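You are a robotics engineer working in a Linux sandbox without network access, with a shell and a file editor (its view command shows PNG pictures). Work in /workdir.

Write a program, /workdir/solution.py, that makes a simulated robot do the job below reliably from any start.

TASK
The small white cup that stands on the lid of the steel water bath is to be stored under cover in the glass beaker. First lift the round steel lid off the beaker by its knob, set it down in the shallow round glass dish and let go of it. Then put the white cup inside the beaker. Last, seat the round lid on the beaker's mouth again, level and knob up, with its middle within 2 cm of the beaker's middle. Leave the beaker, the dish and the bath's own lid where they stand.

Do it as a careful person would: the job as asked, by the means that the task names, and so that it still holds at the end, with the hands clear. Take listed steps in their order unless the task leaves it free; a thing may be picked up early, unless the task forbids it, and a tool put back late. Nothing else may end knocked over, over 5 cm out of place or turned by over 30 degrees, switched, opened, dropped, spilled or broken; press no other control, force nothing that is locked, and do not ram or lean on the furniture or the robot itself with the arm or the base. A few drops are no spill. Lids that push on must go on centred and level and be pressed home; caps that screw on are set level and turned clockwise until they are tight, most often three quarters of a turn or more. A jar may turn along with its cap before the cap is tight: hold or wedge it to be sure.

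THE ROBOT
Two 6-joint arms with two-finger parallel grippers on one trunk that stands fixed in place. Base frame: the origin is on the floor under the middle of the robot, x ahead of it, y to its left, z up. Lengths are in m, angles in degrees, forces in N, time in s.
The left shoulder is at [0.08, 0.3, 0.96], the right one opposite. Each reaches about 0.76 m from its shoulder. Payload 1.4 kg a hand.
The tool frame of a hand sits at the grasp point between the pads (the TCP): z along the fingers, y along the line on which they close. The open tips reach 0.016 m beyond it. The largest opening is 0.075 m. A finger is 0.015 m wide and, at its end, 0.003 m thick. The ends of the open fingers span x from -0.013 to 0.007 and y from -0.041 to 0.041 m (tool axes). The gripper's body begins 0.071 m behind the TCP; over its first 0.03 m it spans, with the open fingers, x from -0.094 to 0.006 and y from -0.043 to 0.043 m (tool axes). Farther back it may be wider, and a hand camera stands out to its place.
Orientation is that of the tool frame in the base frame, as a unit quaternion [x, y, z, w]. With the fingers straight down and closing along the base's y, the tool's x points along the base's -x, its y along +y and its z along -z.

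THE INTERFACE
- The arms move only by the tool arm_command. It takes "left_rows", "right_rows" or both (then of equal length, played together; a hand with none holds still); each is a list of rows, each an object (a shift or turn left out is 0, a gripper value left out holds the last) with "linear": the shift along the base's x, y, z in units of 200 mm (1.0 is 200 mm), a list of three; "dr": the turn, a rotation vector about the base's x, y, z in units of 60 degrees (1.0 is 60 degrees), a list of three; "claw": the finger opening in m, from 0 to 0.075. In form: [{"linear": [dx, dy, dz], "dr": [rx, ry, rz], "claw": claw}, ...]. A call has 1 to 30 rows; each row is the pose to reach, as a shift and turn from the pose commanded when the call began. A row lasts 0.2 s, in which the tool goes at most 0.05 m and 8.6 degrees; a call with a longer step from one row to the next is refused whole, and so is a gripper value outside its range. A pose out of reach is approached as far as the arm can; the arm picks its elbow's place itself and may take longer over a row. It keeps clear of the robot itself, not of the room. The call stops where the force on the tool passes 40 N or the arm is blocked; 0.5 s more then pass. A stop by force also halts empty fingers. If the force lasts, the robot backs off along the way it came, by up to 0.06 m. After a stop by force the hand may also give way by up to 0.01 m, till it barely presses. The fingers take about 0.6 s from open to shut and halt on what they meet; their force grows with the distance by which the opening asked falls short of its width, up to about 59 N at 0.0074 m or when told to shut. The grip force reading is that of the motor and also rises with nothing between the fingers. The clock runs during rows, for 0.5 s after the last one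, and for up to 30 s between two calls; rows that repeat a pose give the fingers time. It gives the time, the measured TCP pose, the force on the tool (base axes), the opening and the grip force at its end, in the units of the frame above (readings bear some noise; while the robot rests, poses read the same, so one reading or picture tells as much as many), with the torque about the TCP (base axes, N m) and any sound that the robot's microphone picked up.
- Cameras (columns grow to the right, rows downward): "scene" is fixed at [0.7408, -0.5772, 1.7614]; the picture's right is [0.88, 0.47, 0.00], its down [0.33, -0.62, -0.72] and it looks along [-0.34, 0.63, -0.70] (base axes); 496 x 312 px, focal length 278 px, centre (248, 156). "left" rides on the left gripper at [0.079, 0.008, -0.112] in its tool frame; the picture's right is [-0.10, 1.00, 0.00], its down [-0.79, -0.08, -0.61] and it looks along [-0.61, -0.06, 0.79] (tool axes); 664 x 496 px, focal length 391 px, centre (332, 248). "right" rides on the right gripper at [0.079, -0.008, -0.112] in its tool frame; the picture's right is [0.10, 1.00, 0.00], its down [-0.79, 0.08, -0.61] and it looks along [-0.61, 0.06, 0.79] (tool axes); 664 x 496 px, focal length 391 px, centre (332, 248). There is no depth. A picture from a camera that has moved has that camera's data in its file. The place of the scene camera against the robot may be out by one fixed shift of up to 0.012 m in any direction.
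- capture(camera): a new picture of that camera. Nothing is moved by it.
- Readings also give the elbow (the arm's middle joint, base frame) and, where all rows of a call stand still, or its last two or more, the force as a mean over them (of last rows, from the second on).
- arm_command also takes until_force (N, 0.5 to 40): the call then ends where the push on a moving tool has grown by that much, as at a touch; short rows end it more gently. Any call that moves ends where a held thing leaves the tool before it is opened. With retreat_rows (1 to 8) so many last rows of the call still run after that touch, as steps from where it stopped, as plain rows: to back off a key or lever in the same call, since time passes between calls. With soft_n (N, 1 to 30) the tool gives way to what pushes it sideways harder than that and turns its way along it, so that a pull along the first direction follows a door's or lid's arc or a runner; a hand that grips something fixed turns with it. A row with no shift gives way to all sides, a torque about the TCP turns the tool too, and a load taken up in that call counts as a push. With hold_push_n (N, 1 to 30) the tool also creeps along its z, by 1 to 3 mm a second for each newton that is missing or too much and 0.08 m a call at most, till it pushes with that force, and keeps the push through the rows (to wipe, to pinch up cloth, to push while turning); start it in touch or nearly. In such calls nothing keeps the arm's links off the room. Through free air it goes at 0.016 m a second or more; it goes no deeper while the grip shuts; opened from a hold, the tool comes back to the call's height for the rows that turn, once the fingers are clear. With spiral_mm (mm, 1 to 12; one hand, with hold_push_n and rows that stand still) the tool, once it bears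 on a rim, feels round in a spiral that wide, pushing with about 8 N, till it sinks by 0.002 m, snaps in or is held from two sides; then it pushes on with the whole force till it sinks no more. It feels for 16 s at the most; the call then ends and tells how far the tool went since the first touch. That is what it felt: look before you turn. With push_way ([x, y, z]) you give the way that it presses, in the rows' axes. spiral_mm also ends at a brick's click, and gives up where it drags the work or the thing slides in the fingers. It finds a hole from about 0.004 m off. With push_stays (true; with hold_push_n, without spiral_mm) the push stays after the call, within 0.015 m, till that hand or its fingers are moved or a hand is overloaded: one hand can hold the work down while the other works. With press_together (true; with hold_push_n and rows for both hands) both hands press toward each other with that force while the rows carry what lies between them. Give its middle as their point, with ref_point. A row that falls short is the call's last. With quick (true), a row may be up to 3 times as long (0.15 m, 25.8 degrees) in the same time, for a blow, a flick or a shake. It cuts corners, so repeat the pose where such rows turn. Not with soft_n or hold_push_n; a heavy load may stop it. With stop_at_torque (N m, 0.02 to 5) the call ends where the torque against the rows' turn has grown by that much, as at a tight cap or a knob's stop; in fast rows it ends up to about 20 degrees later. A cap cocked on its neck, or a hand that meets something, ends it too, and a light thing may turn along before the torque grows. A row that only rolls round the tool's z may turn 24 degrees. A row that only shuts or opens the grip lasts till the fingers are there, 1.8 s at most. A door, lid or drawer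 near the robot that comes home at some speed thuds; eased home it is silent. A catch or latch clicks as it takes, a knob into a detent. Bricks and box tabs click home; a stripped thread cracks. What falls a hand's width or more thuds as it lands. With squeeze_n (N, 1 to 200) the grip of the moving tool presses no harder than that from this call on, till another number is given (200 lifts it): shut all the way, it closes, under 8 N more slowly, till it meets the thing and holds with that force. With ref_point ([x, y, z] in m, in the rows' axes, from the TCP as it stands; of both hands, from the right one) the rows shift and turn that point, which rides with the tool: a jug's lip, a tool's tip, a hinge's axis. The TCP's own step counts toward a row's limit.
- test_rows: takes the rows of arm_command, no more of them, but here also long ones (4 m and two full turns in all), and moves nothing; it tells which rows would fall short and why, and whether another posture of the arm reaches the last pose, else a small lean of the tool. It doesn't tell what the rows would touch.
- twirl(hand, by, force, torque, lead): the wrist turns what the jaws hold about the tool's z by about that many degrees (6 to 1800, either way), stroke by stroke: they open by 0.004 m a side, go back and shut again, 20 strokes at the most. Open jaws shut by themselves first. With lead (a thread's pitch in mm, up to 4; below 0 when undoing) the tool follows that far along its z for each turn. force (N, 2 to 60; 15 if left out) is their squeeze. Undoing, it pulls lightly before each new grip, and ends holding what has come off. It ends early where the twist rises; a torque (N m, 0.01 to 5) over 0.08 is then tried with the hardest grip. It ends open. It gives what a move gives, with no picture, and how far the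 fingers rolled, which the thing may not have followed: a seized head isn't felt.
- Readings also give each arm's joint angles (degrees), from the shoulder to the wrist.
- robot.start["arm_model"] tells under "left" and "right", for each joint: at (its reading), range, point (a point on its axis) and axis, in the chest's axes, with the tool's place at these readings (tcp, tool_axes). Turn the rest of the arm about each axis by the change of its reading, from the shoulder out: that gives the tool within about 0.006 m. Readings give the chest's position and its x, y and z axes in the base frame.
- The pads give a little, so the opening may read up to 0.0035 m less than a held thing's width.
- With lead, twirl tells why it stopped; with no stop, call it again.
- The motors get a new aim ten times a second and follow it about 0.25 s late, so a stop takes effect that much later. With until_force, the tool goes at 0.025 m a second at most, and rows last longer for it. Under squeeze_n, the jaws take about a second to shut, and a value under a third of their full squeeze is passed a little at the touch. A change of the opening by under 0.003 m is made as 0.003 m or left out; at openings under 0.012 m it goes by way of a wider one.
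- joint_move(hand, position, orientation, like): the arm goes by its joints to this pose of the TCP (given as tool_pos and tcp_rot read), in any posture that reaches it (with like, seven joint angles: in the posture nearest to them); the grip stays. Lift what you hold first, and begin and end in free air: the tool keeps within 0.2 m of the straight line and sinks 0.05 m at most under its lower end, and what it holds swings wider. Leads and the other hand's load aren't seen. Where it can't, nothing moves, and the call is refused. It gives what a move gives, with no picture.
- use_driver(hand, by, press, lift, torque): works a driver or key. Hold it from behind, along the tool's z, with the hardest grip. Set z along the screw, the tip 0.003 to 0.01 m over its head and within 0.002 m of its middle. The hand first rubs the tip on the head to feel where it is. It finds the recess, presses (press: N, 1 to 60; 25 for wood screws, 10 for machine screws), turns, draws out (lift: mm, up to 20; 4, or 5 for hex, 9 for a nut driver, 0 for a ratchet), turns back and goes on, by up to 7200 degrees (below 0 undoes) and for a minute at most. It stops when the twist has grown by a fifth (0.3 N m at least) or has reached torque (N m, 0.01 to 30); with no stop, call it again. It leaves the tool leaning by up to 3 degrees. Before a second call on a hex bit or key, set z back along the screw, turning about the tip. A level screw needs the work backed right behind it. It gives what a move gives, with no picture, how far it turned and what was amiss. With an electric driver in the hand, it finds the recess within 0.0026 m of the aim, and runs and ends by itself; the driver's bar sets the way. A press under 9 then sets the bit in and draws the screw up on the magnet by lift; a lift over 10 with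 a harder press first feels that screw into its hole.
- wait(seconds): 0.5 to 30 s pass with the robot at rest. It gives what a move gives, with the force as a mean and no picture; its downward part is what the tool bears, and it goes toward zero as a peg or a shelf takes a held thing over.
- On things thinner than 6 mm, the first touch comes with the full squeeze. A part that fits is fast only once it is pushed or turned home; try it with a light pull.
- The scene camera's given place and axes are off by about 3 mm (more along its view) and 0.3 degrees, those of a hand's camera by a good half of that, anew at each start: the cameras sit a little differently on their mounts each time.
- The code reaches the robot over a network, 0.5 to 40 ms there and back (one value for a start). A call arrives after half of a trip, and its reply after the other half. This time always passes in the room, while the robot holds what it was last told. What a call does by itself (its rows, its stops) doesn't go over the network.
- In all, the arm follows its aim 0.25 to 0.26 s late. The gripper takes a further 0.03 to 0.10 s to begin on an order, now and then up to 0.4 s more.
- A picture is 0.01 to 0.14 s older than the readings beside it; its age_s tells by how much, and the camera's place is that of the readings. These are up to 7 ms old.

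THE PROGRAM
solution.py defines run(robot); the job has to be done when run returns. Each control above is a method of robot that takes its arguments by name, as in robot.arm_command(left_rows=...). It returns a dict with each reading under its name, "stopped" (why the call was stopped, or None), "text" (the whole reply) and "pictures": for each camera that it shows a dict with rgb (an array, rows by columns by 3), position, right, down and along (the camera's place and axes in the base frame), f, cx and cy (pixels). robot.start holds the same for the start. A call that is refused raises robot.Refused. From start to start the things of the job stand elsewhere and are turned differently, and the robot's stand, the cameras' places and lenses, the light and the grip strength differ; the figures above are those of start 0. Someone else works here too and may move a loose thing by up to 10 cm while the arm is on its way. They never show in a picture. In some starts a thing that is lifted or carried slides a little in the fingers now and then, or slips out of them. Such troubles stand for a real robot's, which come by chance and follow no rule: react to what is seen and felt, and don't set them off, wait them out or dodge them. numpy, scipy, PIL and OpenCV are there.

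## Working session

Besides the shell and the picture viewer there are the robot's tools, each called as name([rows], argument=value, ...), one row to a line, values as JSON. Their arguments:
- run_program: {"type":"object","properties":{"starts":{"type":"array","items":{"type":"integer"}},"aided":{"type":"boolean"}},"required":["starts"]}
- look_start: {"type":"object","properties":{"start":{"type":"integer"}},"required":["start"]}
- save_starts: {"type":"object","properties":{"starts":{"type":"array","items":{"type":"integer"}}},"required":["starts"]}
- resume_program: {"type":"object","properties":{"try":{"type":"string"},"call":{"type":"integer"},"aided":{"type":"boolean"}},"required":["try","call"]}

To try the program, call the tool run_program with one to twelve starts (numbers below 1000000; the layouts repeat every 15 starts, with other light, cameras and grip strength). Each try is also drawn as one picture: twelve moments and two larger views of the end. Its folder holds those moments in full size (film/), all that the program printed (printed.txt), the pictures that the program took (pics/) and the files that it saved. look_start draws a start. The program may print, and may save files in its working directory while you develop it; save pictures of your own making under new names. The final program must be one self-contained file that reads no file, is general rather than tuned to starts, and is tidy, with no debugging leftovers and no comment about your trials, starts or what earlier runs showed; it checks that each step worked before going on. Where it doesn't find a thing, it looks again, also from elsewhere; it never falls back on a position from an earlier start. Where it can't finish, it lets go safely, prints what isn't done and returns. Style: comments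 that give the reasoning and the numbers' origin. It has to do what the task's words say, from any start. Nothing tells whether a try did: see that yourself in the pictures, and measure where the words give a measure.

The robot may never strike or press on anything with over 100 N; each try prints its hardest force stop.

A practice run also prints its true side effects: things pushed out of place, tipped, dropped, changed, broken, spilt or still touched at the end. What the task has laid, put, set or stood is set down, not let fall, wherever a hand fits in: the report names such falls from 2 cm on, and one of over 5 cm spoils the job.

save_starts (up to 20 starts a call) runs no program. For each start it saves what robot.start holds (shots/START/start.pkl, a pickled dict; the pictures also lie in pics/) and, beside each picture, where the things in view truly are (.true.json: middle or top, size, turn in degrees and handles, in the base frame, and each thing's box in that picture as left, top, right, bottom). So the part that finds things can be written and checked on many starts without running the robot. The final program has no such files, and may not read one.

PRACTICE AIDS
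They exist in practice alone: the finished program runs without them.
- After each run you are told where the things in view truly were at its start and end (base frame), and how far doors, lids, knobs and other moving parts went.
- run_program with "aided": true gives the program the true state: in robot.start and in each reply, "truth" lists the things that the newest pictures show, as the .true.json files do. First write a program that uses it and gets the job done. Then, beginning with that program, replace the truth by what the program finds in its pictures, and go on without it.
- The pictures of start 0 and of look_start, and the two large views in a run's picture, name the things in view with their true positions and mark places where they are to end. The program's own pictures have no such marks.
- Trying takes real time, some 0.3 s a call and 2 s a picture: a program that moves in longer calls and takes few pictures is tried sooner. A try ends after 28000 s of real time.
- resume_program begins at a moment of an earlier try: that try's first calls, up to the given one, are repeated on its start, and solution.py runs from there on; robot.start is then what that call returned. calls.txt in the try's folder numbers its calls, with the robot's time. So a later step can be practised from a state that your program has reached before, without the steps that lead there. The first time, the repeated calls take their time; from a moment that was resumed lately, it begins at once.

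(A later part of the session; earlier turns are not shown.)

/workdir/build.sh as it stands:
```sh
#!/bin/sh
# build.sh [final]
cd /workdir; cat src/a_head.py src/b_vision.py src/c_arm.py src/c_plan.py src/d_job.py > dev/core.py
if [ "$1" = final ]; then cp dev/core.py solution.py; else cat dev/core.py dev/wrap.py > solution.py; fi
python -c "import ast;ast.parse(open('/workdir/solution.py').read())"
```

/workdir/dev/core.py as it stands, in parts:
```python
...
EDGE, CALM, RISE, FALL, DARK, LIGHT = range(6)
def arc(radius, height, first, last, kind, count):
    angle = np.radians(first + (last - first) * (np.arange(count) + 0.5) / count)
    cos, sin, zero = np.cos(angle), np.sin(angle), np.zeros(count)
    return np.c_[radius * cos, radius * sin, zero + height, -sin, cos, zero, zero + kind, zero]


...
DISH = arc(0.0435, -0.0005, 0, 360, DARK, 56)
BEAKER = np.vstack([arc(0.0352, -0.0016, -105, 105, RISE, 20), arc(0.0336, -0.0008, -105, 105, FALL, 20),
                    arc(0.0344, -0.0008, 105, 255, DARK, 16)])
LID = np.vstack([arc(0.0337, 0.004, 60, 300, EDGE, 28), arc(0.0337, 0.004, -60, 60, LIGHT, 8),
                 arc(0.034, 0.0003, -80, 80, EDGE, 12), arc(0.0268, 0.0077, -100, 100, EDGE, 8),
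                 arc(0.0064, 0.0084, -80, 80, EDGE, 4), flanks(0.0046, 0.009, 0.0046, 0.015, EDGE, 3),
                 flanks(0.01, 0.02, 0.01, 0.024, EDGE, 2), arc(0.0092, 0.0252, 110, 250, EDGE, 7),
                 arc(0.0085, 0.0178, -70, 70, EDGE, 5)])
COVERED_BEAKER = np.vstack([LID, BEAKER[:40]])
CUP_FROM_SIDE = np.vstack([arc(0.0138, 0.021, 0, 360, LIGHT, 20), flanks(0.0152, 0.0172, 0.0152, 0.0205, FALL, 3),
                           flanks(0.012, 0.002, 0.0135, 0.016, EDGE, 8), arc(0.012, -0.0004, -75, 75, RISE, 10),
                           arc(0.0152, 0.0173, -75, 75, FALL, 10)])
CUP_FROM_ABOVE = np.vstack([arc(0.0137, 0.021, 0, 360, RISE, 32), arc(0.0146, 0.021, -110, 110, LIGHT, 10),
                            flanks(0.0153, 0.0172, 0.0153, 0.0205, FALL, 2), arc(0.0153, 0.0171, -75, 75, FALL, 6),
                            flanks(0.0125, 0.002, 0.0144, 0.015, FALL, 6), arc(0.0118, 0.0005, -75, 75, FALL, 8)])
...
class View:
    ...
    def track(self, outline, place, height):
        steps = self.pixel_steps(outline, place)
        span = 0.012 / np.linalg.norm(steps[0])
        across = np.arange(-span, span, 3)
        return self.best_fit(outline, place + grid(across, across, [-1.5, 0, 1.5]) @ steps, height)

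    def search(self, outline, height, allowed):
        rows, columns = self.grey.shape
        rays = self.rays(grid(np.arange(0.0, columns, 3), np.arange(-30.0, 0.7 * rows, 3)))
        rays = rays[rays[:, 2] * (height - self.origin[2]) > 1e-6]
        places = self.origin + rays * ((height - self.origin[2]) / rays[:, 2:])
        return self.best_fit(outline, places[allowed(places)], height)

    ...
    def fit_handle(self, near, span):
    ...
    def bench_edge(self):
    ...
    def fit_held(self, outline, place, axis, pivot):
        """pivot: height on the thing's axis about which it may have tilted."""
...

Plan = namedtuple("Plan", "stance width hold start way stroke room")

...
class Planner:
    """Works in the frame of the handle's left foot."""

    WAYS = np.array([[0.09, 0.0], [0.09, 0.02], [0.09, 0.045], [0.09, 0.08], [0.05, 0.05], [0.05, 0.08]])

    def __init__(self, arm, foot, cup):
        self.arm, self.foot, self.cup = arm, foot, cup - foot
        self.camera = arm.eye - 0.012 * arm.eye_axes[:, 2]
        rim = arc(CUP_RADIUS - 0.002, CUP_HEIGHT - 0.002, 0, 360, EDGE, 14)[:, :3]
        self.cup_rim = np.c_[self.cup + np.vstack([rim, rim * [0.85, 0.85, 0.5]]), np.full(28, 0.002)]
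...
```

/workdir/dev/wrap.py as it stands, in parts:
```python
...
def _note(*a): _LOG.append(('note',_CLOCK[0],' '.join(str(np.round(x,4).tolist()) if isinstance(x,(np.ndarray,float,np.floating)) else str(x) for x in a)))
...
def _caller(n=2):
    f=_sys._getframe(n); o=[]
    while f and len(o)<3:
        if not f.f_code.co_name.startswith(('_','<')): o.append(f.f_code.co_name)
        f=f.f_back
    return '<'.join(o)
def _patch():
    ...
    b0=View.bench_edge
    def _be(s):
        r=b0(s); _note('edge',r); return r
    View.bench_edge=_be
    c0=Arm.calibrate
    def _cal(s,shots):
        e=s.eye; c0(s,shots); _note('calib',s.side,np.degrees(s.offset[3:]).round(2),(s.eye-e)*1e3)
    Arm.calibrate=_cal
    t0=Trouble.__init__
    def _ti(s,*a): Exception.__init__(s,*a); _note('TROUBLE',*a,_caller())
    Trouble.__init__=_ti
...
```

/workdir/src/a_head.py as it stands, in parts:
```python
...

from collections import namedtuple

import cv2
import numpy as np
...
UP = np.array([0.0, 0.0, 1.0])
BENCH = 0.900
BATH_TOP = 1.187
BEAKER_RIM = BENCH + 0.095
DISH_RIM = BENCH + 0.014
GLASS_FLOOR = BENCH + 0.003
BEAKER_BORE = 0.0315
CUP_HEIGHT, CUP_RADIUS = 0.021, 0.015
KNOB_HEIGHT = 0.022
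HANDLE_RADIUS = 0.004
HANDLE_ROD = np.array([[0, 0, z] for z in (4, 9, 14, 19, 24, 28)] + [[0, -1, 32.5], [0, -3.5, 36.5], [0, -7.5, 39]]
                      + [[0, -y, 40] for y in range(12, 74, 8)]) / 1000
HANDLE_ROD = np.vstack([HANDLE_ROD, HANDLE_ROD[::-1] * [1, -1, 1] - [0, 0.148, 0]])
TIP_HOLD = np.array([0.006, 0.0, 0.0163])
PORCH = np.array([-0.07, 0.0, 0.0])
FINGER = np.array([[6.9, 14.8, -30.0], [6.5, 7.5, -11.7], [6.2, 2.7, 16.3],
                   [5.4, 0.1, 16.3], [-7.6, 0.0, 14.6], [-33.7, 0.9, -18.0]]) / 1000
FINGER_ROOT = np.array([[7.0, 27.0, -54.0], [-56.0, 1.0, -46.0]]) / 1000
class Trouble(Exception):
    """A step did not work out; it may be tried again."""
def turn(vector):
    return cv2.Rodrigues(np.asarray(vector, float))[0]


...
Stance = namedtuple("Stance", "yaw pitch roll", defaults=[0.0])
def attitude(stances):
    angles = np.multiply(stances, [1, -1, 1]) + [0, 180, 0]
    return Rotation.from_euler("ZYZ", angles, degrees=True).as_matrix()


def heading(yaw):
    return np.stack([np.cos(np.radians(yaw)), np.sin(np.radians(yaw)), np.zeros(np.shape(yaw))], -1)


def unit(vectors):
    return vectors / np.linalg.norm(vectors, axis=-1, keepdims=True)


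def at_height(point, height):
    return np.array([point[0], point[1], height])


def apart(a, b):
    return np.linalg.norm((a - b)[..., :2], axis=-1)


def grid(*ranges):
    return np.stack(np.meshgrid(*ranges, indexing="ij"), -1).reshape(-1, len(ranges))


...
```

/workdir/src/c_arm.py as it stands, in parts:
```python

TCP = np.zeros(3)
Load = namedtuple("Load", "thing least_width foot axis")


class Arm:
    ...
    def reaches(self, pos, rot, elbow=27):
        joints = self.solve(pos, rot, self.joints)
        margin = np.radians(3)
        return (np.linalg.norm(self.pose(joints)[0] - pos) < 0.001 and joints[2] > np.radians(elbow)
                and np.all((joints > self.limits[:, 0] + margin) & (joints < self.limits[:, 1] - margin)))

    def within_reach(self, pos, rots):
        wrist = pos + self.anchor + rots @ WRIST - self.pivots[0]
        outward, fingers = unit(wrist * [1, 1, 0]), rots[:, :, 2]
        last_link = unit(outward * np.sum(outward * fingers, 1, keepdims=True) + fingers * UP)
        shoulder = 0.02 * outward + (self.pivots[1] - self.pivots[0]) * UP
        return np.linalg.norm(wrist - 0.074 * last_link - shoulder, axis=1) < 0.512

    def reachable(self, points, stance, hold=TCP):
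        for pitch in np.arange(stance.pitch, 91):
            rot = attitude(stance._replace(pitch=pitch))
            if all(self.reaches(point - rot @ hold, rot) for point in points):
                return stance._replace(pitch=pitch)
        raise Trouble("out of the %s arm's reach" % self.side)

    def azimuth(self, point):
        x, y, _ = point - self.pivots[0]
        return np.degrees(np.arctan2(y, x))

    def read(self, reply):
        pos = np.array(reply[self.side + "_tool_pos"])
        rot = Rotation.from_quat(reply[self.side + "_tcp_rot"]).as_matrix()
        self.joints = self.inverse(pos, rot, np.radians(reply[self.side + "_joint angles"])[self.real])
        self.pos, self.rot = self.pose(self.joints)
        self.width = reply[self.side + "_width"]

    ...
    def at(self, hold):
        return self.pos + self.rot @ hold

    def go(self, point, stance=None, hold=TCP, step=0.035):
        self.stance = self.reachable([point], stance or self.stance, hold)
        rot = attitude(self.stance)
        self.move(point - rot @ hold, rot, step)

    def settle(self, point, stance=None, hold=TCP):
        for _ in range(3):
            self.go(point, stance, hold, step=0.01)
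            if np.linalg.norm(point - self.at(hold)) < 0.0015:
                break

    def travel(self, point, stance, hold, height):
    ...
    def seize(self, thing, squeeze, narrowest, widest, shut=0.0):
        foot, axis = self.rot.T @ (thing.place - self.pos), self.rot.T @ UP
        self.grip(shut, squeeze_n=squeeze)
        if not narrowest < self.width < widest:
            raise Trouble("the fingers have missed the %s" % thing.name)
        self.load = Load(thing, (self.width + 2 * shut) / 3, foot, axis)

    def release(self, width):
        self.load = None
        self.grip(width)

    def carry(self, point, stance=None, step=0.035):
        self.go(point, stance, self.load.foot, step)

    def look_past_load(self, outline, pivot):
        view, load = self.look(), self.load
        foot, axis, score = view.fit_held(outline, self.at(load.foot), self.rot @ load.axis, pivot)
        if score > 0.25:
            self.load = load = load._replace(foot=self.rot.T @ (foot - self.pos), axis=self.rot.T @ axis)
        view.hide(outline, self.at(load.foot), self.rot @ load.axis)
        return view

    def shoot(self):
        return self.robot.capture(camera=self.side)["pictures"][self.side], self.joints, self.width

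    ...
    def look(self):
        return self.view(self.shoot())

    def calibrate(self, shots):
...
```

```bash
cd /workdir && cp -r src dev/src_v17 && cat > src/c_plan.py <<'E'


def rod(start, end):
    return np.linspace(start, end, int(np.linalg.norm(np.subtract(end, start)) / 0.007) + 2)


def ring(middle, radius, thickness):
    points = middle + arc(radius, 0, 0, 360, EDGE, int(radius / 0.001))[:, :3]
    return np.c_[points, np.full(len(points), thickness)]


def box_gap(points, low, high):
    beyond = np.maximum(np.float32(low) - points, points - np.float32(high))
    return np.linalg.norm(np.maximum(beyond, 0), axis=-1) + np.minimum(beyond.max(-1), 0)


SECTIONS = np.array([[-62, -90, 27], [-54, -88, 27], [-44, -66, 22], [-30, -46, 14.8], [-12, -29, 7.5],
                     [16.3, -6.5, 2.7]]) / 1000
FINGER_BACK = 0.0066

BATH_BOX = np.array([[-0.098, -0.36, -0.3], [0.45, 0.071, 0.0]])
BATH_CORNER = rod([-0.094, -0.356, -0.28, 0.006], [-0.094, -0.356, -0.08, 0.006])
PUMP_BOX = np.array([[-0.24, 0.12, -0.3], [0.016, 0.29, -0.175]])
FIXTURES = np.vstack([np.c_[HANDLE_ROD, np.full(len(HANDLE_ROD), HANDLE_RADIUS)],
                      rod([0.014, 0.103, 0.101, 0.0115], [0.07, 0.103, 0.101, 0.0115])[::2],
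                      rod([0.047, 0.103, 0.115, 0.014], [0.047, 0.103, 0.22, 0.014])[::2]])


class Space:
    def __init__(self, arm, boxes, balls):
        self.arm, self.boxes, self.balls = arm, boxes, balls
        self.camera = arm.eye - 0.012 * arm.eye_axes[:, 2]

    def gap(self, pos, rots, width, balls):
        local = np.float32((balls[:, :3] - pos[:, None]) @ rots)
        x, y, z = np.moveaxis(local, -1, 0)
        edge, thick = (np.interp(z, SECTIONS[:, 0], SECTIONS[:, i]) for i in (1, 2))
        outward = np.abs(y) - width / 2
        gaps = [np.maximum.reduce([x - FINGER_BACK, 0.75 * (edge - x), -outward, 0.93 * (outward - thick),
                                   z - SECTIONS[-1, 0], -0.071 - z]),
                box_gap(local, [-0.094, -0.043, -0.09], [0.006, 0.043, -0.068]),
                box_gap(local, [-0.02, width / 2 - 0.045, -0.071], [0.006, width / 2, -0.056]),
                box_gap(local, [-0.09, -width / 2, -0.071], [-0.068, 0.045 - width / 2, -0.056]),
                np.maximum(np.hypot(x - WRIST[0], y) - 0.029, z + 0.08),
                np.linalg.norm(local - self.camera, axis=-1) - 0.016,
                np.linalg.norm(balls[:, :3] - (pos + rots @ WRIST + 0.065 * UP)[:, None], axis=-1) - 0.038]
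        return (np.minimum.reduce(gaps) - balls[:, 3]).min(1)

    def room(self, pos, rots, width):
        corners = [[x, side * (width / 2 + thick), z, -0.003] for z, edge, thick in SECTIONS
                   for x in (edge, FINGER_BACK) for side in (1, -1)]
        stalk = np.linspace(np.r_[self.camera, 0.016], np.r_[WRIST[0], 0, -0.13, 0], 5)
        hand = np.vstack([corners, stalk, grid([-0.094, 0.006], [-0.043, 0.043], [-0.09], [0])])
        rooms = []
        for first in range(0, len(pos), 200):
            some = pos[first:first + 200], rots[first:first + 200]
            points = np.float32(some[0][:, None] + hand[:, :3] @ some[1].swapaxes(1, 2))
            gaps = [(box_gap(points, *box) - hand[:, 3]).min(1) for box in self.boxes]
            rooms.append(np.min(gaps + [self.gap(*some, width, self.balls)], 0))
        return np.concatenate(rooms)

    def room_along(self, pos, rots, width, shifts):
        return np.min([self.room(pos + share * shifts, rots, width) for share in np.arange(1, 7) / 6], 0)

    def room_from_above(self, points, stances, hold, width):
        rots = attitude(stances)
        pos = points - rots @ hold
        above = 0.1 * UP - 0.03 * heading(stances[:, 0])
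        room = np.minimum(self.room(pos, rots, width), self.room_along(pos, rots, width, above))
        return np.where(self.arm.within_reach(pos, rots), room, -1)

    def choose(self, points, stances, costs, hold, width):
        points = np.broadcast_to(points, stances.shape)
        room = self.room_from_above(points, stances, hold, width)
        for i in np.argsort(costs - np.minimum(room, 0.012))[:100]:
            rot = attitude(stances[i])
            if room[i] > 0.003 and self.arm.reaches(points[i] - rot @ hold, rot):
                return Stance(*stances[i])
        return None


UNDER_BAR, PAST_LEG = (0.075, (75, 90)), (0.0, (0, 10, 20, 30, 45))
PUSHES = [(0.075, (90,), 0, -0.0065, 0), (*UNDER_BAR, 90, 0.002, 0), (*UNDER_BAR, 90, 0.005, 12),
          (*PAST_LEG, 90, 0.003, 0), (*PAST_LEG, 90, 0.009, 25)]

Plan = namedtuple("Plan", "stance width hold start way stroke room")


def awkwardness(cups):
    from_bar = np.hypot(cups[..., 0], np.maximum(cups[..., 1], 0))
    return np.linalg.norm((cups - [0.05, 0.037, 0]) * [0.4, 1, 0], axis=-1) + 3 * np.maximum(0.05 - from_bar, 0)


class BathPlanner(Space):
    """Works in the frame of the handle's left foot."""

    WAYS = np.array([[0.09, 0.0], [0.09, 0.02], [0.09, 0.045], [0.09, 0.08], [0.05, 0.05], [0.05, 0.08]])

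    def __init__(self, arm, foot, cup):
        super().__init__(arm, [BATH_BOX], FIXTURES)
        self.foot, self.cup = foot, cup - foot
        self.cup_wall = np.vstack([ring(self.cup + 0.019 * UP, 0.013, 0.002), ring(self.cup + 0.01 * UP, 0.011, 0.002)])

    def way_in(self, pos, rots, width, stroke):
        back = -unit(rots[:, :, 2] * [1, 1, 0])
        ways = np.array([length * back + rise * UP for length, rise in self.WAYS])
        rooms = []
        for way in ways:
            room = [self.room_along(pos, rots, width, way), self.room_along(pos + way, rots, width, PORCH)]
            room += [self.gap(pos + share * way, rots, width, self.cup_wall) + 0.008 for share in (0.1, 0.2, 0.35)]
            if stroke is None:
                cups = self.cup_wall[:, :3] + np.linspace(0 * way, way, 12)[:, :, None]
                room.append(cdist(cups.reshape(-1, 3), HANDLE_ROD).reshape(12, len(pos), -1).min((0, 2)) - 0.006)
                room.append(way[:, 2] / 2)
            else:
                room.append(self.room_along(pos + stroke, rots, width, way))
            rooms.append(np.where(self.arm.within_reach(self.foot + pos + way, rots), np.min(room, 0), -1))
        best = np.argmax(rooms, 0), np.arange(len(pos))
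        return ways[best], np.array(rooms)[best]

    def place(self, stances, hold, starts, width):
        rots = attitude(stances)
        pos = self.cup + starts - rots @ hold
        return pos, rots, np.where(self.arm.within_reach(self.foot + pos, rots), self.room(pos, rots, width), -1)

    def grip(self):
        stances, width = grid(np.arange(-48, 16, 3), np.arange(50, 87, 2), np.arange(-12, 25, 4)), 0.037
        starts = 0.003 * heading(stances[:, 0]) + 0.011 * UP
        cost = np.abs(stances - [0, 50, 0]) @ [2e-5, 1e-4, 1e-4]
        pos, rots, room = self.place(stances, TIP_HOLD, starts, width)
        top = np.argsort(cost - np.minimum(room, 0.012))[:100]
        ways, way_room = self.way_in(pos[top], rots[top], width, None)
        room = np.minimum(room[top], way_room)
        best = np.argmin(cost[top] - np.minimum(room, 0.012))
        return Plan(Stance(*stances[top[best]]), width, TIP_HOLD, starts[top[best]], ways[best], None, room[best])

    def push(self, width, rolls, face, past, slip):
        options = grid(np.arange(-64, 13, 4), np.arange(68, 89, 2), rolls, [0.009, 0.014])
        stances, heights = options[:, :3], options[:, 3:]
        ahead, aside, along = (heading(stances[:, 0] + face + angle) for angle in (-90, 0, slip))
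        hold = TIP_HOLD - [0, width / 2, 0]
        starts = past * ahead - (CUP_RADIUS + 0.003) * aside + heights * UP
        pos, rots, room = self.place(stances, hold, starts, width)
        keep = np.flatnonzero(room >= min(room.max(), 0))
        lengths = np.arange(0.004, 0.036 if slip else 0.08, 0.004)[:, None, None]
        strokes = lengths * along[keep]
        rooms = np.array([np.minimum(room[keep], self.room(pos[keep] + s, rots[keep], width)) for s in strokes])
        rooms = np.minimum.accumulate(rooms)
        pushed, drawn = lengths * np.cos(np.radians(slip)) - 0.004, 0.42 * lengths * np.sin(np.radians(slip))
        gain = awkwardness(self.cup) - awkwardness(self.cup + pushed * aside[keep] - drawn * ahead[keep])

        def worth(gain, room):
            return np.where(gain > 0.006, gain, -1) + 4 * np.minimum(room, 0.004) + 2 * np.minimum(room, 0.008)

        length, top = np.unravel_index(np.argsort(-worth(gain, rooms), None)[:30], gain.shape)
        ways, way_room = self.way_in(pos[keep[top]], rots[keep[top]], width, strokes[length, top])
        room = np.minimum(rooms[length, top], way_room)
        worths = worth(gain[length, top], room)
        best = np.argmax(worths)
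        index = keep[top[best]]
        return worths[best], Plan(Stance(*stances[index]), width, hold, starts[index], ways[best],
                                  strokes[length[best], top[best]], room[best])

    def plan(self):
        grip = self.grip()
        if grip.room > 0.0045:
            return grip
        worth, push = max((self.push(*manner) for manner in PUSHES), key=lambda option: option[0])
        return push if worth > -0.5 and push.room > grip.room else grip
E
cat > src/d_job.py <<'E'


Guise = namedtuple("Guise", "outline height least")
COVERED = Guise(COVERED_BEAKER, BEAKER_RIM, 0.25)
UNCOVERED = Guise(BEAKER, BEAKER_RIM, 0.3)
EMPTY_DISH = Guise(DISH, DISH_RIM, 0.22)
LOW_LID = Guise(LID, GLASS_FLOOR, 0.24)
HIGH_CUP = Guise(CUP_FROM_SIDE, BATH_TOP, 0.27)
LOW_CUP = Guise(CUP_FROM_ABOVE, BENCH, 0.3)

PAD_HOLD = np.array([-0.001, 0.0, 0.0095])
TRAVEL = 1.055


class Thing:
    def __init__(self, name, *guises):
        self.name, self.guises, self.guise, self.place, self.axis = name, guises, guises[0], None, UP

    def spot(self, view):
        outline, height, least = self.guise
        place, score = view.track(outline, self.place, height)
        score += 0.05
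        if score < least + 0.1:
            wide = view.search(outline, height, lambda places: apart(places, self.place) < 0.13)
            place, score = max((place, score), wide, key=lambda found: found[1])
        if score < least:
            self.place = None
            raise Trouble("the %s is not where it was" % self.name)
        moved, self.place = np.linalg.norm(place - self.place), place
        if moved > 0.025:
            raise Trouble("the %s has been moved" % self.name)
        return moved

    def seek(self, views):
        def on_bench(places):
            return (places[:, 0] > 0.28) & (places[:, 0] < 0.75) & (np.abs(places[:, 1]) < 0.65)

        best = 0.0
        for view in views:
            for guise in self.guises:
                place, score = view.search(guise.outline, guise.height, on_bench)
                if score - guise.least > best:
                    best, self.guise, self.place = score - guise.least, guise, place
            if best > 0.1:
                break
        return best > 0


class Job:
    def __init__(self, robot):
        self.left, self.right = Arm(robot, "left"), Arm(robot, "right")
        self.beaker, self.dish = Thing("beaker", UNCOVERED), Thing("dish", EMPTY_DISH)
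        self.lid, self.cup = Thing("lid", COVERED, LOW_LID), Thing("cup", LOW_CUP)
        self.cup.guise = HIGH_CUP
        self.edge = self.handle = None
        self.way_out = []

    def bench_shots(self, arm):
        for yaw, height, pitch in ((20, 1.18, 40), (-20, 1.18, 40), (-20, 1.11, 25), (20, 1.11, 25),
                                   (40, 1.07, 5), (0, 1.07, 5), (-40, 1.07, 5)):
            point = at_height(arm.pivots[0], height) + (0.3 if pitch > 5 else 0.26) * heading(yaw)
            arm.travel(point, Stance(yaw, pitch), TCP, TRAVEL)
            yield arm.shoot()

    def bath_shots(self):
        for x, y, z, yaw in ((0.33, 0.26, 1.3, -15), (0.4, 0.33, 1.28, 5), (0.42, 0.2, 1.3, 0), (0.42, 0.42, 1.3, -10)):
            self.left.go(np.array([x, y, z]), Stance(yaw, 60))
            yield self.left.shoot()

    def survey_bench(self):
        for arm in (self.right, self.left):
            arm.go(np.array([0.285, arm.pivots[0, 1], 1.03]), Stance(0, 0))
        arm = self.right
        shots = [arm.shoot(), *islice(self.bench_shots(arm), 4)]
        arm.calibrate(shots)
        views = [arm.view(shot) for shot in shots]
        self.edge = views[0].bench_edge()
        self.dish.seek(views[::-1])
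        self.lid.seek(views[1:])
        self.beaker.place = at_height(self.locate(self.lid), BEAKER_RIM)

    def survey_bath(self):
        arm, more = self.left, self.bath_shots()
        shots = [arm.shoot()]
        self.park(arm)
        shots += [arm.shoot(), *islice(more, 2)]
        arm.calibrate(shots)
        best = 0.1
        for count, shot in enumerate(chain(shots[2:], more), 1):
            foot, score = arm.view(shot).fit_handle(np.array([0.57, 0.3, BATH_TOP]), [0.1, 0.2, 0.012])
            if score > best:
                self.handle, best = foot, score
            if count > 1 and self.handle is not None:
                return
        raise Trouble("the handle of the bath's lid is not found")

    def locate(self, thing):
        for arm in (self.right, self.left):
            if thing.place is None and (arm is self.right or thing is self.cup):
                self.make_way_for(arm)
                thing.seek(map(arm.view, self.bench_shots(arm)))
        if thing.place is None:
            raise Trouble("the %s is not found" % thing.name)
        return thing.place

    def park(self, arm):
        point = np.array([0.27, arm.pivots[0, 1], 1.15])
        if np.linalg.norm(arm.pos - point) > 0.02:
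            arm.travel(point, Stance(0, 45), TCP, TRAVEL)

    def make_way_for(self, arm):
        other = self.left if arm is self.right else self.right
        if other.pos[1] / other.pivots[0, 1] < 0.65:
            self.park(other)

    def withdraw(self):
        while self.way_out:
            self.left.go(*self.way_out[0], step=0.015)
            self.way_out.pop(0)
        for arm in (self.right, self.left):
            if arm.pos[2] < TRAVEL - 0.015:
                arm.go(at_height(arm.pos, TRAVEL) - 0.02 * heading(arm.stance.yaw) * (arm.pos[2] < 0.95), step=0.02)

    def bench_space(self, arm, aim):
        balls = [BATH_CORNER + [*self.handle, 0]]
        if aim is not self.beaker and self.beaker.place is not None:
            balls += [ring(self.beaker.place - depth * UP, 0.032, 0.004) for depth in (0.004, 0.03, 0.06)]
        if aim is self.cup and self.lid.place is not None:
            balls += [ring(self.lid.place + 0.008 * UP, 0.04, 0.004), [[*self.lid.place + 0.016 * UP, 0.011]]]
        bench = [[self.edge, -1, 0], [2, 1, BENCH - 0.002]]
        return Space(arm, [BATH_BOX + self.handle, PUMP_BOX + self.handle, bench], np.vstack(balls))

    def turn_clear(self, aim, point, stance, hold, width):
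        stances = stance + grid(np.arange(-60, 61, 5), [0], [0])
        costs = 1e-4 * np.abs(stances[:, 0] - stance.yaw)
        return self.bench_space(self.right, aim).choose(point, stances, costs, hold, width)

    def approach(self, arm, thing, stance, hold, offset, hover, tolerance):
        self.make_way_for(arm)
        arm.travel(thing.place + offset + 0.045 * UP - 0.03 * heading(stance.yaw), stance, hold, TRAVEL)
        thing.spot(arm.look())
        for _ in range(3):
            arm.settle(thing.place + offset + hover * UP, stance, hold)
            if thing.spot(arm.look()) < tolerance:
                break

    def take_lid(self, target):
        arm, lid, knob = self.right, self.lid, KNOB_HEIGHT * UP
        places = [at_height(self.locate(thing), BEAKER_RIM + 0.025) + knob for thing in (target, lid)]
        stance = arm.reachable(places, Stance(arm.azimuth(lid.place) / 2, 32), PAD_HOLD)
        stance = self.turn_clear(self.beaker if lid.guise is COVERED else lid, lid.place + knob, stance, PAD_HOLD, 0.05)
        if not stance:
            raise Trouble("the hand does not fit in to the lid")
        arm.release(0.05)
        self.approach(arm, lid, stance, PAD_HOLD, knob, 0.0, 0.003)
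        if lid.guise is COVERED:
            self.beaker.place = lid.place
        arm.seize(lid, 25, 0.016, 0.023)
        arm.carry(lid.place + 0.025 * UP, step=0.01)

    def move_lid(self, target, sink, guise):
        arm, lid = self.right, self.lid
        if not arm.load:
            self.take_lid(target)
        stance = arm.stance._replace(yaw=arm.azimuth(self.locate(target)) / 2)
        arm.travel(target.place + 0.025 * UP, stance, arm.load.foot, BEAKER_RIM + 0.025)
        target.spot(arm.look_past_load(LID, KNOB_HEIGHT))
        arm.settle(target.place + 0.008 * UP, stance, arm.load.foot)
        arm.carry(target.place - sink * UP, stance, step=0.004)
        lid.guise, lid.place = guise, target.place - sink * UP
        arm.release(0.04)
        arm.go(arm.pos + 0.04 * UP - 0.03 * heading(stance.yaw), step=0.015)
        view = arm.look()
        lid.spot(view)
        _, axis, _ = view.fit_held(LID, lid.place, UP, 0.0)
        if apart(lid.place, target.place) > 0.01 or axis[2] < np.cos(np.radians(8)):
            raise Trouble("the lid does not sit level in the middle of the %s" % target.name)
        self.withdraw()

    def look_over_bath(self, point, stance, hold, doubt):
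        arm = self.left
        stance = arm.reachable([point], stance, hold)
        arm.travel(point + max(0, (attitude(stance) @ (hold - arm.eye))[2]) * UP, stance, hold, 0.0)
        view = arm.look()
        foot, score = view.fit_handle(self.handle, doubt)
        if score < 0.08:
            raise Trouble("the handle of the bath's lid is not made out")
        self.handle, moved = foot, foot - self.handle
        return view, moved

    def find_cup_on_bath(self):
        def on_lid(places):
            return (np.abs(places - self.handle - [0.01, -0.06, 0])[:, :2] < [0.105, 0.13]).all(1)

        if self.left.pos[2] < BATH_TOP:
            self.left.travel(np.array([0.33, 0.26, 1.26]), Stance(0, 60), TCP, TRAVEL)
        for offset, yaw in (([-0.085, -0.02, 0.055], 0), ([-0.085, 0.04, 0.055], -30), ([-0.12, -0.07, 0.07], 0)):
            view, _ = self.look_over_bath(self.handle + offset, Stance(yaw, 60), TIP_HOLD, [0.024, 0.016, 0.012])
            place, score = view.search(CUP_FROM_SIDE, self.handle[2], on_lid)
            if score > HIGH_CUP.least:
                self.cup.place = at_height(place, self.handle[2])
                return True
        return False

    def aim_at_cup(self):
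        arm, cup = self.left, self.cup
        plan = BathPlanner(arm, self.handle, cup.place).plan()
        for _ in range(3):
            yaw, pitch, roll = plan.stance
            point = at_height(cup.place + plan.start - 0.085 * heading(yaw), self.handle[2] + 0.045)
            point[0] = min(point[0], self.handle[0] - 0.04)
            stance = Stance(yaw, min(pitch, 60 + roll / 5), roll)
            view, moved = self.look_over_bath(point, stance, plan.hold, [0.008] * 3)
            cup.place = cup.place + moved
            cup.spot(view)
            cup.place[2] = self.handle[2]
            plan = BathPlanner(arm, self.handle, cup.place).plan()
            if abs(plan.stance.yaw - yaw) < 20 and abs(plan.stance.roll - roll) < 40:
                break
        return plan

    def reach_for_cup(self):
        arm, cup = self.left, self.cup
        stance, width, hold, start, way, stroke, room = self.aim_at_cup()
        if room < -0.004:
            raise Trouble("the hand does not fit in to the cup")
        point = cup.place + start
        arm.release(width)
        end = point + (0.004 * UP if stroke is None else stroke)
        self.way_out = [(end + offset, stance, hold) for offset in (0.3 * way, way, way + PORCH)]
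        for share in (1, 0.5, 0.2, 0):
            arm.settle(point + share * way, stance, hold)
        if stroke is None:
            arm.seize(cup, 8, 0.024, 0.032)
        arm.settle(end, stance, hold)
        self.withdraw()

    def free_spot(self):
        spots = grid([self.edge + 0.05], np.arange(-0.02, 0.101, 0.01), [BENCH])
        room = [apart(spots, thing.place) for thing in (self.beaker, self.dish) if thing.place is not None]
        return spots[np.argmax(np.min(room + [np.full(len(spots), 0.15)], 0))]

    def resting_stances(self, arm):
        spot = self.free_spot()
        stances = grid([np.clip(arm.azimuth(spot), -20, 20)], np.arange(10, 87, 2), [0])
        return stances[self.bench_space(arm, self.cup).room_from_above(spot + 0.013 * UP, stances, TIP_HOLD, 0.05) > 0.008]

    def set_down(self, arm):
        thing, _, hold, axis = arm.load
        spot, stances = self.free_spot(), self.resting_stances(arm)
        if len(stances) == 0:
            raise Trouble("there is no free place for the %s" % thing.name)
        upright = attitude(stances)[:, 2] @ axis
        stance, upright = Stance(*stances[np.argmax(upright)]), upright.max()
        lean = np.sqrt(max(1 - upright ** 2, 0))
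        foot = spot + max(0.012 * lean, CUP_RADIUS * lean - CUP_HEIGHT * upright) * UP
        self.make_way_for(arm)
        if arm.pos[2] > BATH_TOP:
            arm.carry(np.minimum(arm.at(hold), [self.edge + 0.08, np.inf, np.inf]))
            arm.carry(foot + 0.12 * UP, stance)
        arm.travel(foot + 0.015 * UP, stance, hold, BENCH + 0.12)
        arm.carry(foot - 0.002 * UP, stance, step=0.004)
        thing.guise, thing.place, thing.axis = thing.guises[-1], (spot if upright > 0.7 else None), UP
        arm.release(0.05)
        arm.go(arm.pos + 0.1 * UP - 0.03 * heading(stance.yaw), step=0.02)

    def shift_cup(self):
        cup = self.cup
        offset = 0.019 * cup.axis
        offset[2] = max(offset[2], BENCH + 0.013 - cup.place[2])
        for arm in (self.right, self.left) if cup.place[1] < 0 else (self.left, self.right):
            stances = grid(np.arange(-60, 61, 10), np.arange(0, 57, 8), np.arange(-105, 106, 15))
            costs = np.abs(stances - [0, 24, 0]) @ [2e-5, 2e-5, 2e-5]
            stances = stances + [arm.azimuth(cup.place), 0, 0]
            rots = attitude(stances)
            upright = (attitude(self.resting_stances(arm))[:, 2] @ (cup.axis @ rots).T).max(0, initial=-1)
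            costs += 0.02 * (1 - upright) + 0.02 * np.abs(rots[:, :, 1] @ cup.axis)
            fit = (np.abs(rots[:, :, 1] @ cup.axis) < 0.25) & (np.abs(rots[:, 2, 1]) < 0.25)
            stance = self.bench_space(arm, cup).choose(cup.place + offset, stances[fit], costs[fit], PAD_HOLD, 0.044)
            if stance:
                break
        else:
            raise Trouble("no hand fits in to the cup")
        arm.release(0.044)
        self.approach(arm, cup, stance, PAD_HOLD, offset, 0.022, 0.003)
        arm.go(cup.place + offset + 0.005 * UP, stance, PAD_HOLD, step=0.005)
        arm.settle(cup.place + offset, stance, PAD_HOLD)
        arm.seize(cup, 8, 0.022, 0.032)
        arm.carry(cup.place + 0.1 * UP - 0.03 * heading(stance.yaw), step=0.015)

    def pinch_stance(self):
        arm, cup, beaker = self.right, self.cup, self.locate(self.beaker)
        if cup.guise is not LOW_CUP or cup.place[1] > 0.15:
            return None
        pitch = max(arm.reachable([point], Stance(yaw, 19), TIP_HOLD).pitch for point, yaw in
                    ((cup.place + 0.03 * UP, 10), (beaker - 0.035 * UP, arm.azimuth(beaker) / 2)))
        return self.turn_clear(cup, cup.place + 0.014 * UP, Stance(10, pitch), TIP_HOLD, 0.04)

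    def pinch_cup(self, stance):
        arm, cup = self.right, self.cup
        offset = turn([0, 0, np.radians(stance.yaw)]) @ [-0.004, 0.0115, CUP_HEIGHT - 0.0065]
        arm.release(0.019)
        self.approach(arm, cup, stance, TIP_HOLD, offset, 0.016, 0.002)
        arm.go(cup.place + offset + 0.003 * UP, stance, TIP_HOLD, step=0.004)
        arm.settle(cup.place + offset, stance, TIP_HOLD)
        arm.seize(cup, 8, 0.0036, 0.012, shut=0.003)
        arm.carry(cup.place + 0.02 * UP, stance, step=0.008)

    def lowest_release(self, stance, opening):
        rot, rim, load = attitude(stance), self.beaker.place, self.right.load
        collar = ring(rot @ load.axis * CUP_HEIGHT, CUP_RADIUS, 0)[:, :3]
        outline = np.vstack([FINGER_ROOT[:1], FINGER, FINGER_ROOT[1:]]) + [0, opening / 2, 0]
        outline = np.linspace(outline[:-1], outline[1:], 30).reshape(-1, 3)
        fingers = (np.vstack([outline, outline * [1, -1, 1]]) - load.foot) @ rot.T
        for depth in np.arange(0.065, 0.045, -0.001):
            inside = np.vstack([collar, fingers[fingers[:, 2] < depth]])[:, :2]
            middle, radius = cv2.minEnclosingCircle(np.float32(1000 * inside))
            if radius / 1000 < BEAKER_BORE - 0.004:
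                break
        return rim - [middle[0] / 1000, middle[1] / 1000, depth]

    def lower_cup(self):
        arm, cup, beaker = self.right, self.cup, self.beaker
        stance = arm.uprighted()._replace(yaw=arm.azimuth(self.locate(beaker)) / 2)
        arm.travel(beaker.place + 0.018 * UP, stance, arm.load.foot, BEAKER_RIM + 0.022)
        beaker.spot(arm.look_past_load(CUP_FROM_ABOVE, CUP_HEIGHT))
        opening, load = max(arm.width + 0.005, 0.012), arm.load
        foot = self.lowest_release(stance, opening)
        arm.settle(at_height(foot, beaker.place[2] - 0.015), stance, load.foot)
        for above in (0.016, 0.005):
            arm.carry(foot + above * UP, stance, step=0.005)
        arm.settle(foot, stance, load.foot)
        arm.release(opening)
        cup.place = None
        if arm.width < opening - 0.002:
            arm.grip(0.003)
        arm.go(foot + 0.03 * UP, stance, load.foot, step=0.006)
        arm.go(at_height(foot, beaker.place[2] + 0.005), stance, load.foot)
        view = arm.look()
        beaker.spot(view)
        place, score = view.search(CUP_FROM_ABOVE, beaker.place[2] - BEAKER_RIM + GLASS_FLOOR,
                                   lambda places: apart(places, beaker.place) < 0.022)
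        if score > LOW_CUP.least:
            cup.place = place
        self.withdraw()

    def stow_cup(self):
        left, right, cup = self.left, self.right, self.cup
        for _ in range(20):
            if right.load and right.width < 0.015:
                self.lower_cup()
            elif right.load or left.load:
                self.set_down(right if right.load else left)
            elif cup.guise is HIGH_CUP and self.find_cup_on_bath():
                self.reach_for_cup()
            elif apart(self.find_cup_on_bench(), self.locate(self.beaker)) < BEAKER_BORE:
                return
            elif stance := self.pinch_stance():
                self.pinch_cup(stance)
            else:
                self.shift_cup()
        raise Trouble("the cup is still not in the beaker")

    def find_cup_on_bench(self):
        if self.cup.guise is HIGH_CUP:
            self.cup.place = None
            self.park(self.left)
        return self.locate(self.cup)

    def uncover(self):
        self.move_lid(self.dish, DISH_RIM - GLASS_FLOOR, LOW_LID)

    def cover(self):
        self.move_lid(self.beaker, 0.0, COVERED)

    def let_go(self):
        for arm in (self.left, self.right):
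            if arm.load:
                self.set_down(arm)

    def stand_clear(self):
        for arm in (self.left, self.right):
            self.park(arm)

    def attempt(self, step, tries):
        for earlier in range(tries):
            try:
                if earlier:
                    self.withdraw()
                step()
                return True
            except Trouble as trouble:
                print("Trouble: %s." % trouble)
        return False


def run(robot):
    job = Job(robot)
    steps = [(job.survey_bench, 2, "find the beaker"), (job.survey_bath, 2, "find the bath's lid"),
             (job.uncover, 5, "set the lid down in the dish"), (job.stow_cup, 10, "put the cup in the beaker"),
             (job.cover, 5, "seat the lid on the beaker")]
    while steps and job.attempt(*steps[0][:2]):
        steps.pop(0)
    for step in (job.withdraw, job.let_go, job.stand_clear):
        job.attempt(step, 3)
    print("Not done: %s." % "; ".join(what for _, _, what in steps) if steps else "Done: the cup is under cover.")
E
python - <<'E'
p='/workdir/src/c_arm.py'; s=open(p).read()
s=s.replace('''TCP = np.zeros(3)
''','''TCP = np.zeros(3)
WRIST = np.array([-0.044, 0.0, -0.166])
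''')
s=s.replace('''        for _ in range(3):
            self.go(point, stance, hold, step=0.01)
            if np.linalg.norm(point - self.at(hold)) < 0.0015:
                break
''','''        miss = np.inf
        for _ in range(4):
            self.go(point, stance, hold, step=0.01)
            before, miss = miss, np.linalg.norm(point - self.at(hold))
            if miss < 0.0015:
                break
            if miss > max(0.007, 0.7 * before):
                raise Trouble("something is in the %s hand's way" % self.side)
''')
s=s.replace('''        foot, axis = self.rot.T @ (thing.place - self.pos), self.rot.T @ UP
        self.grip(shut, squeeze_n=squeeze)
        if not narrowest < self.width < widest:
''','''        foot, axis, opening = self.rot.T @ (thing.place - self.pos), self.rot.T @ thing.axis, self.width
        self.grip(shut, squeeze_n=squeeze)
        if not narrowest < self.width < widest:
            self.grip(opening)
''')
s=s.replace('''    def release(self, width):''','''    def uprighted(self):
        return self.taken

    def release(self, width):''')
s=s.replace('''        self.load = Load(thing,''','''        self.taken = self.stance
        self.load = Load(thing,''')
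open(p,'w').write(s)
p='/workdir/src/a_head.py'; s=open(p).read()
s=s.replace("from collections import namedtuple\n","from collections import namedtuple\nfrom itertools import chain, islice\n")
open(p,'w').write(s)
p='/workdir/dev/wrap.py'; s=open(p).read()
s=s.replace("    t0=Trouble.__init__","""    a0=Job.aim_at_cup
    def _aim(s):
        r=a0(s); _note('plan',mm(s.cup.place-s.handle+[-.024,-.035,0]),[int(x) for x in r.stance],r.width,'start',mm(r.start),'way',mm(r.way),'stroke',r.stroke if r.stroke is None else mm(r.stroke),'room',mm(r.room)); return r
    Job.aim_at_cup=_aim
    ch0=Space.choose
    def _ch(s,*a):
        r=ch0(s,*a); _note('choose',s.arm.side,r and [int(x) for x in r],_caller().split('<')[1]); return r
    Space.choose=_ch
    def mm(v): return str(np.round(np.array(v)*1e3).astype(int).tolist()).replace(' ','')
    t0=Trouble.__init__""")
open(p,'w').write(s)
E
python --version; ./build.sh
```

```text
Python 3.13.15
```

```bash
cd /workdir && python - <<'E'
def sub(p,*pairs):
    s=open(p).read()
    for a,b in zip(pairs[::2],pairs[1::2]):
        assert s.count(a)==1,(s.count(a),a)
        s=s.replace(a,b)
    open(p,'w').write(s)
open('/workdir/dev/sub.py','w').write('''def sub(p,*pairs):
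    p='/workdir/src/'+p if '/' not in p else p
    s=open(p).read()
    for a,b in zip(pairs[::2],pairs[1::2]):
        assert s.count(a)==1,(s.count(a),a)
        s=s.replace(a,b)
    open(p,'w').write(s)
''')
sub('src/c_arm.py','''    def uprighted(self):
        return self.taken

''','','''        self.taken = self.stance
''','','"thing least_width foot axis"','"thing least_width foot axis stance"','/ 3, foot, axis)','/ 3, foot, axis, self.stance)')
sub('src/d_job.py','arm.uprighted()._replace','arm.load.stance._replace',
'stance = arm.stance._replace(yaw=arm.azimuth(self.locate(target)) / 2)','stance = arm.load.stance._replace(yaw=arm.azimuth(self.locate(target)) / 2)',
'thing, _, hold, axis = arm.load','thing, _, hold, axis, _ = arm.load',
'arm.travel(point + max(0, (attitude(stance) @ (hold - arm.eye))[2]) * UP, stance, hold, 0.0)','arm.go(point + max(0, (attitude(stance) @ (hold - arm.eye))[2]) * UP, stance, hold)',
'''        end = point + (0.004 * UP if stroke is None else stroke)
        self.way_out = [(end + offset, stance, hold) for offset in (0.3 * way, way, way + PORCH)]
        for share in (1, 0.5, 0.2, 0):
            arm.settle(point + share * way, stance, hold)
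        if stroke is None:
            arm.seize(cup, 8, 0.024, 0.032)
        arm.settle(end, stance, hold)
        self.withdraw()
''','''        self.way_out = [(point + way + PORCH, stance, hold)]
        for share in (1, 0.5, 0.2, 0):
            arm.settle(point + share * way, stance, hold)
            self.way_out.insert(0, (point + share * way, stance, hold))
        if stroke is None:
            arm.seize(cup, 8, 0.024, 0.032)
        point = point + (0.004 * UP if stroke is None else stroke)
        arm.settle(point, stance, hold)
        self.way_out = [(point + offset, stance, hold) for offset in (0.3 * way, way, way + PORCH)]
        self.withdraw()
''',
'''        stances = stance + grid(np.arange(-60, 61, 5), [0], [0])
        costs = 1e-4 * np.abs(stances[:, 0] - stance.yaw)
        return self.bench_space(self.right, aim).choose(point, stances, costs, hold, width)
''','''        changes = grid(np.arange(-60, 61, 5), [0, 3, 6], [0])
        costs = np.abs(changes) @ [1e-4, 1e-3, 0]
        return self.bench_space(self.right, aim).choose(point, changes + stance, costs, hold, width)
''',
'''        if cup.guise is not LOW_CUP or cup.place[1] > 0.15:
            return None
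        pitch = max(arm.reachable([point], Stance(yaw, 19), TIP_HOLD).pitch for point, yaw in
                    ((cup.place + 0.03 * UP, 10), (beaker - 0.035 * UP, arm.azimuth(beaker) / 2)))
''','''        if cup.guise is not LOW_CUP:
            return None
        pitch = arm.reachable([beaker - 0.025 * UP], Stance(arm.azimuth(beaker) / 2, 19), TIP_HOLD).pitch
''',
'''        place, score = view.search(CUP_FROM_ABOVE, beaker.place[2] - BEAKER_RIM + GLASS_FLOOR,
                                   lambda places: apart(places, beaker.place) < 0.022)
        if score > LOW_CUP.least:
            cup.place = place
        self.withdraw()
''','''        floor = beaker.place - (BEAKER_RIM - GLASS_FLOOR) * UP
        _, fallen = view.search(CUP_FROM_ABOVE, floor[2], lambda places: apart(places, floor) < 0.022)
        _, _, held = view.fit_held(CUP_FROM_ABOVE, arm.at(load.foot), arm.rot @ load.axis, CUP_HEIGHT)
        cup.place = floor
        self.withdraw()
''')
E
./build.sh
```

```text
(no output)
```

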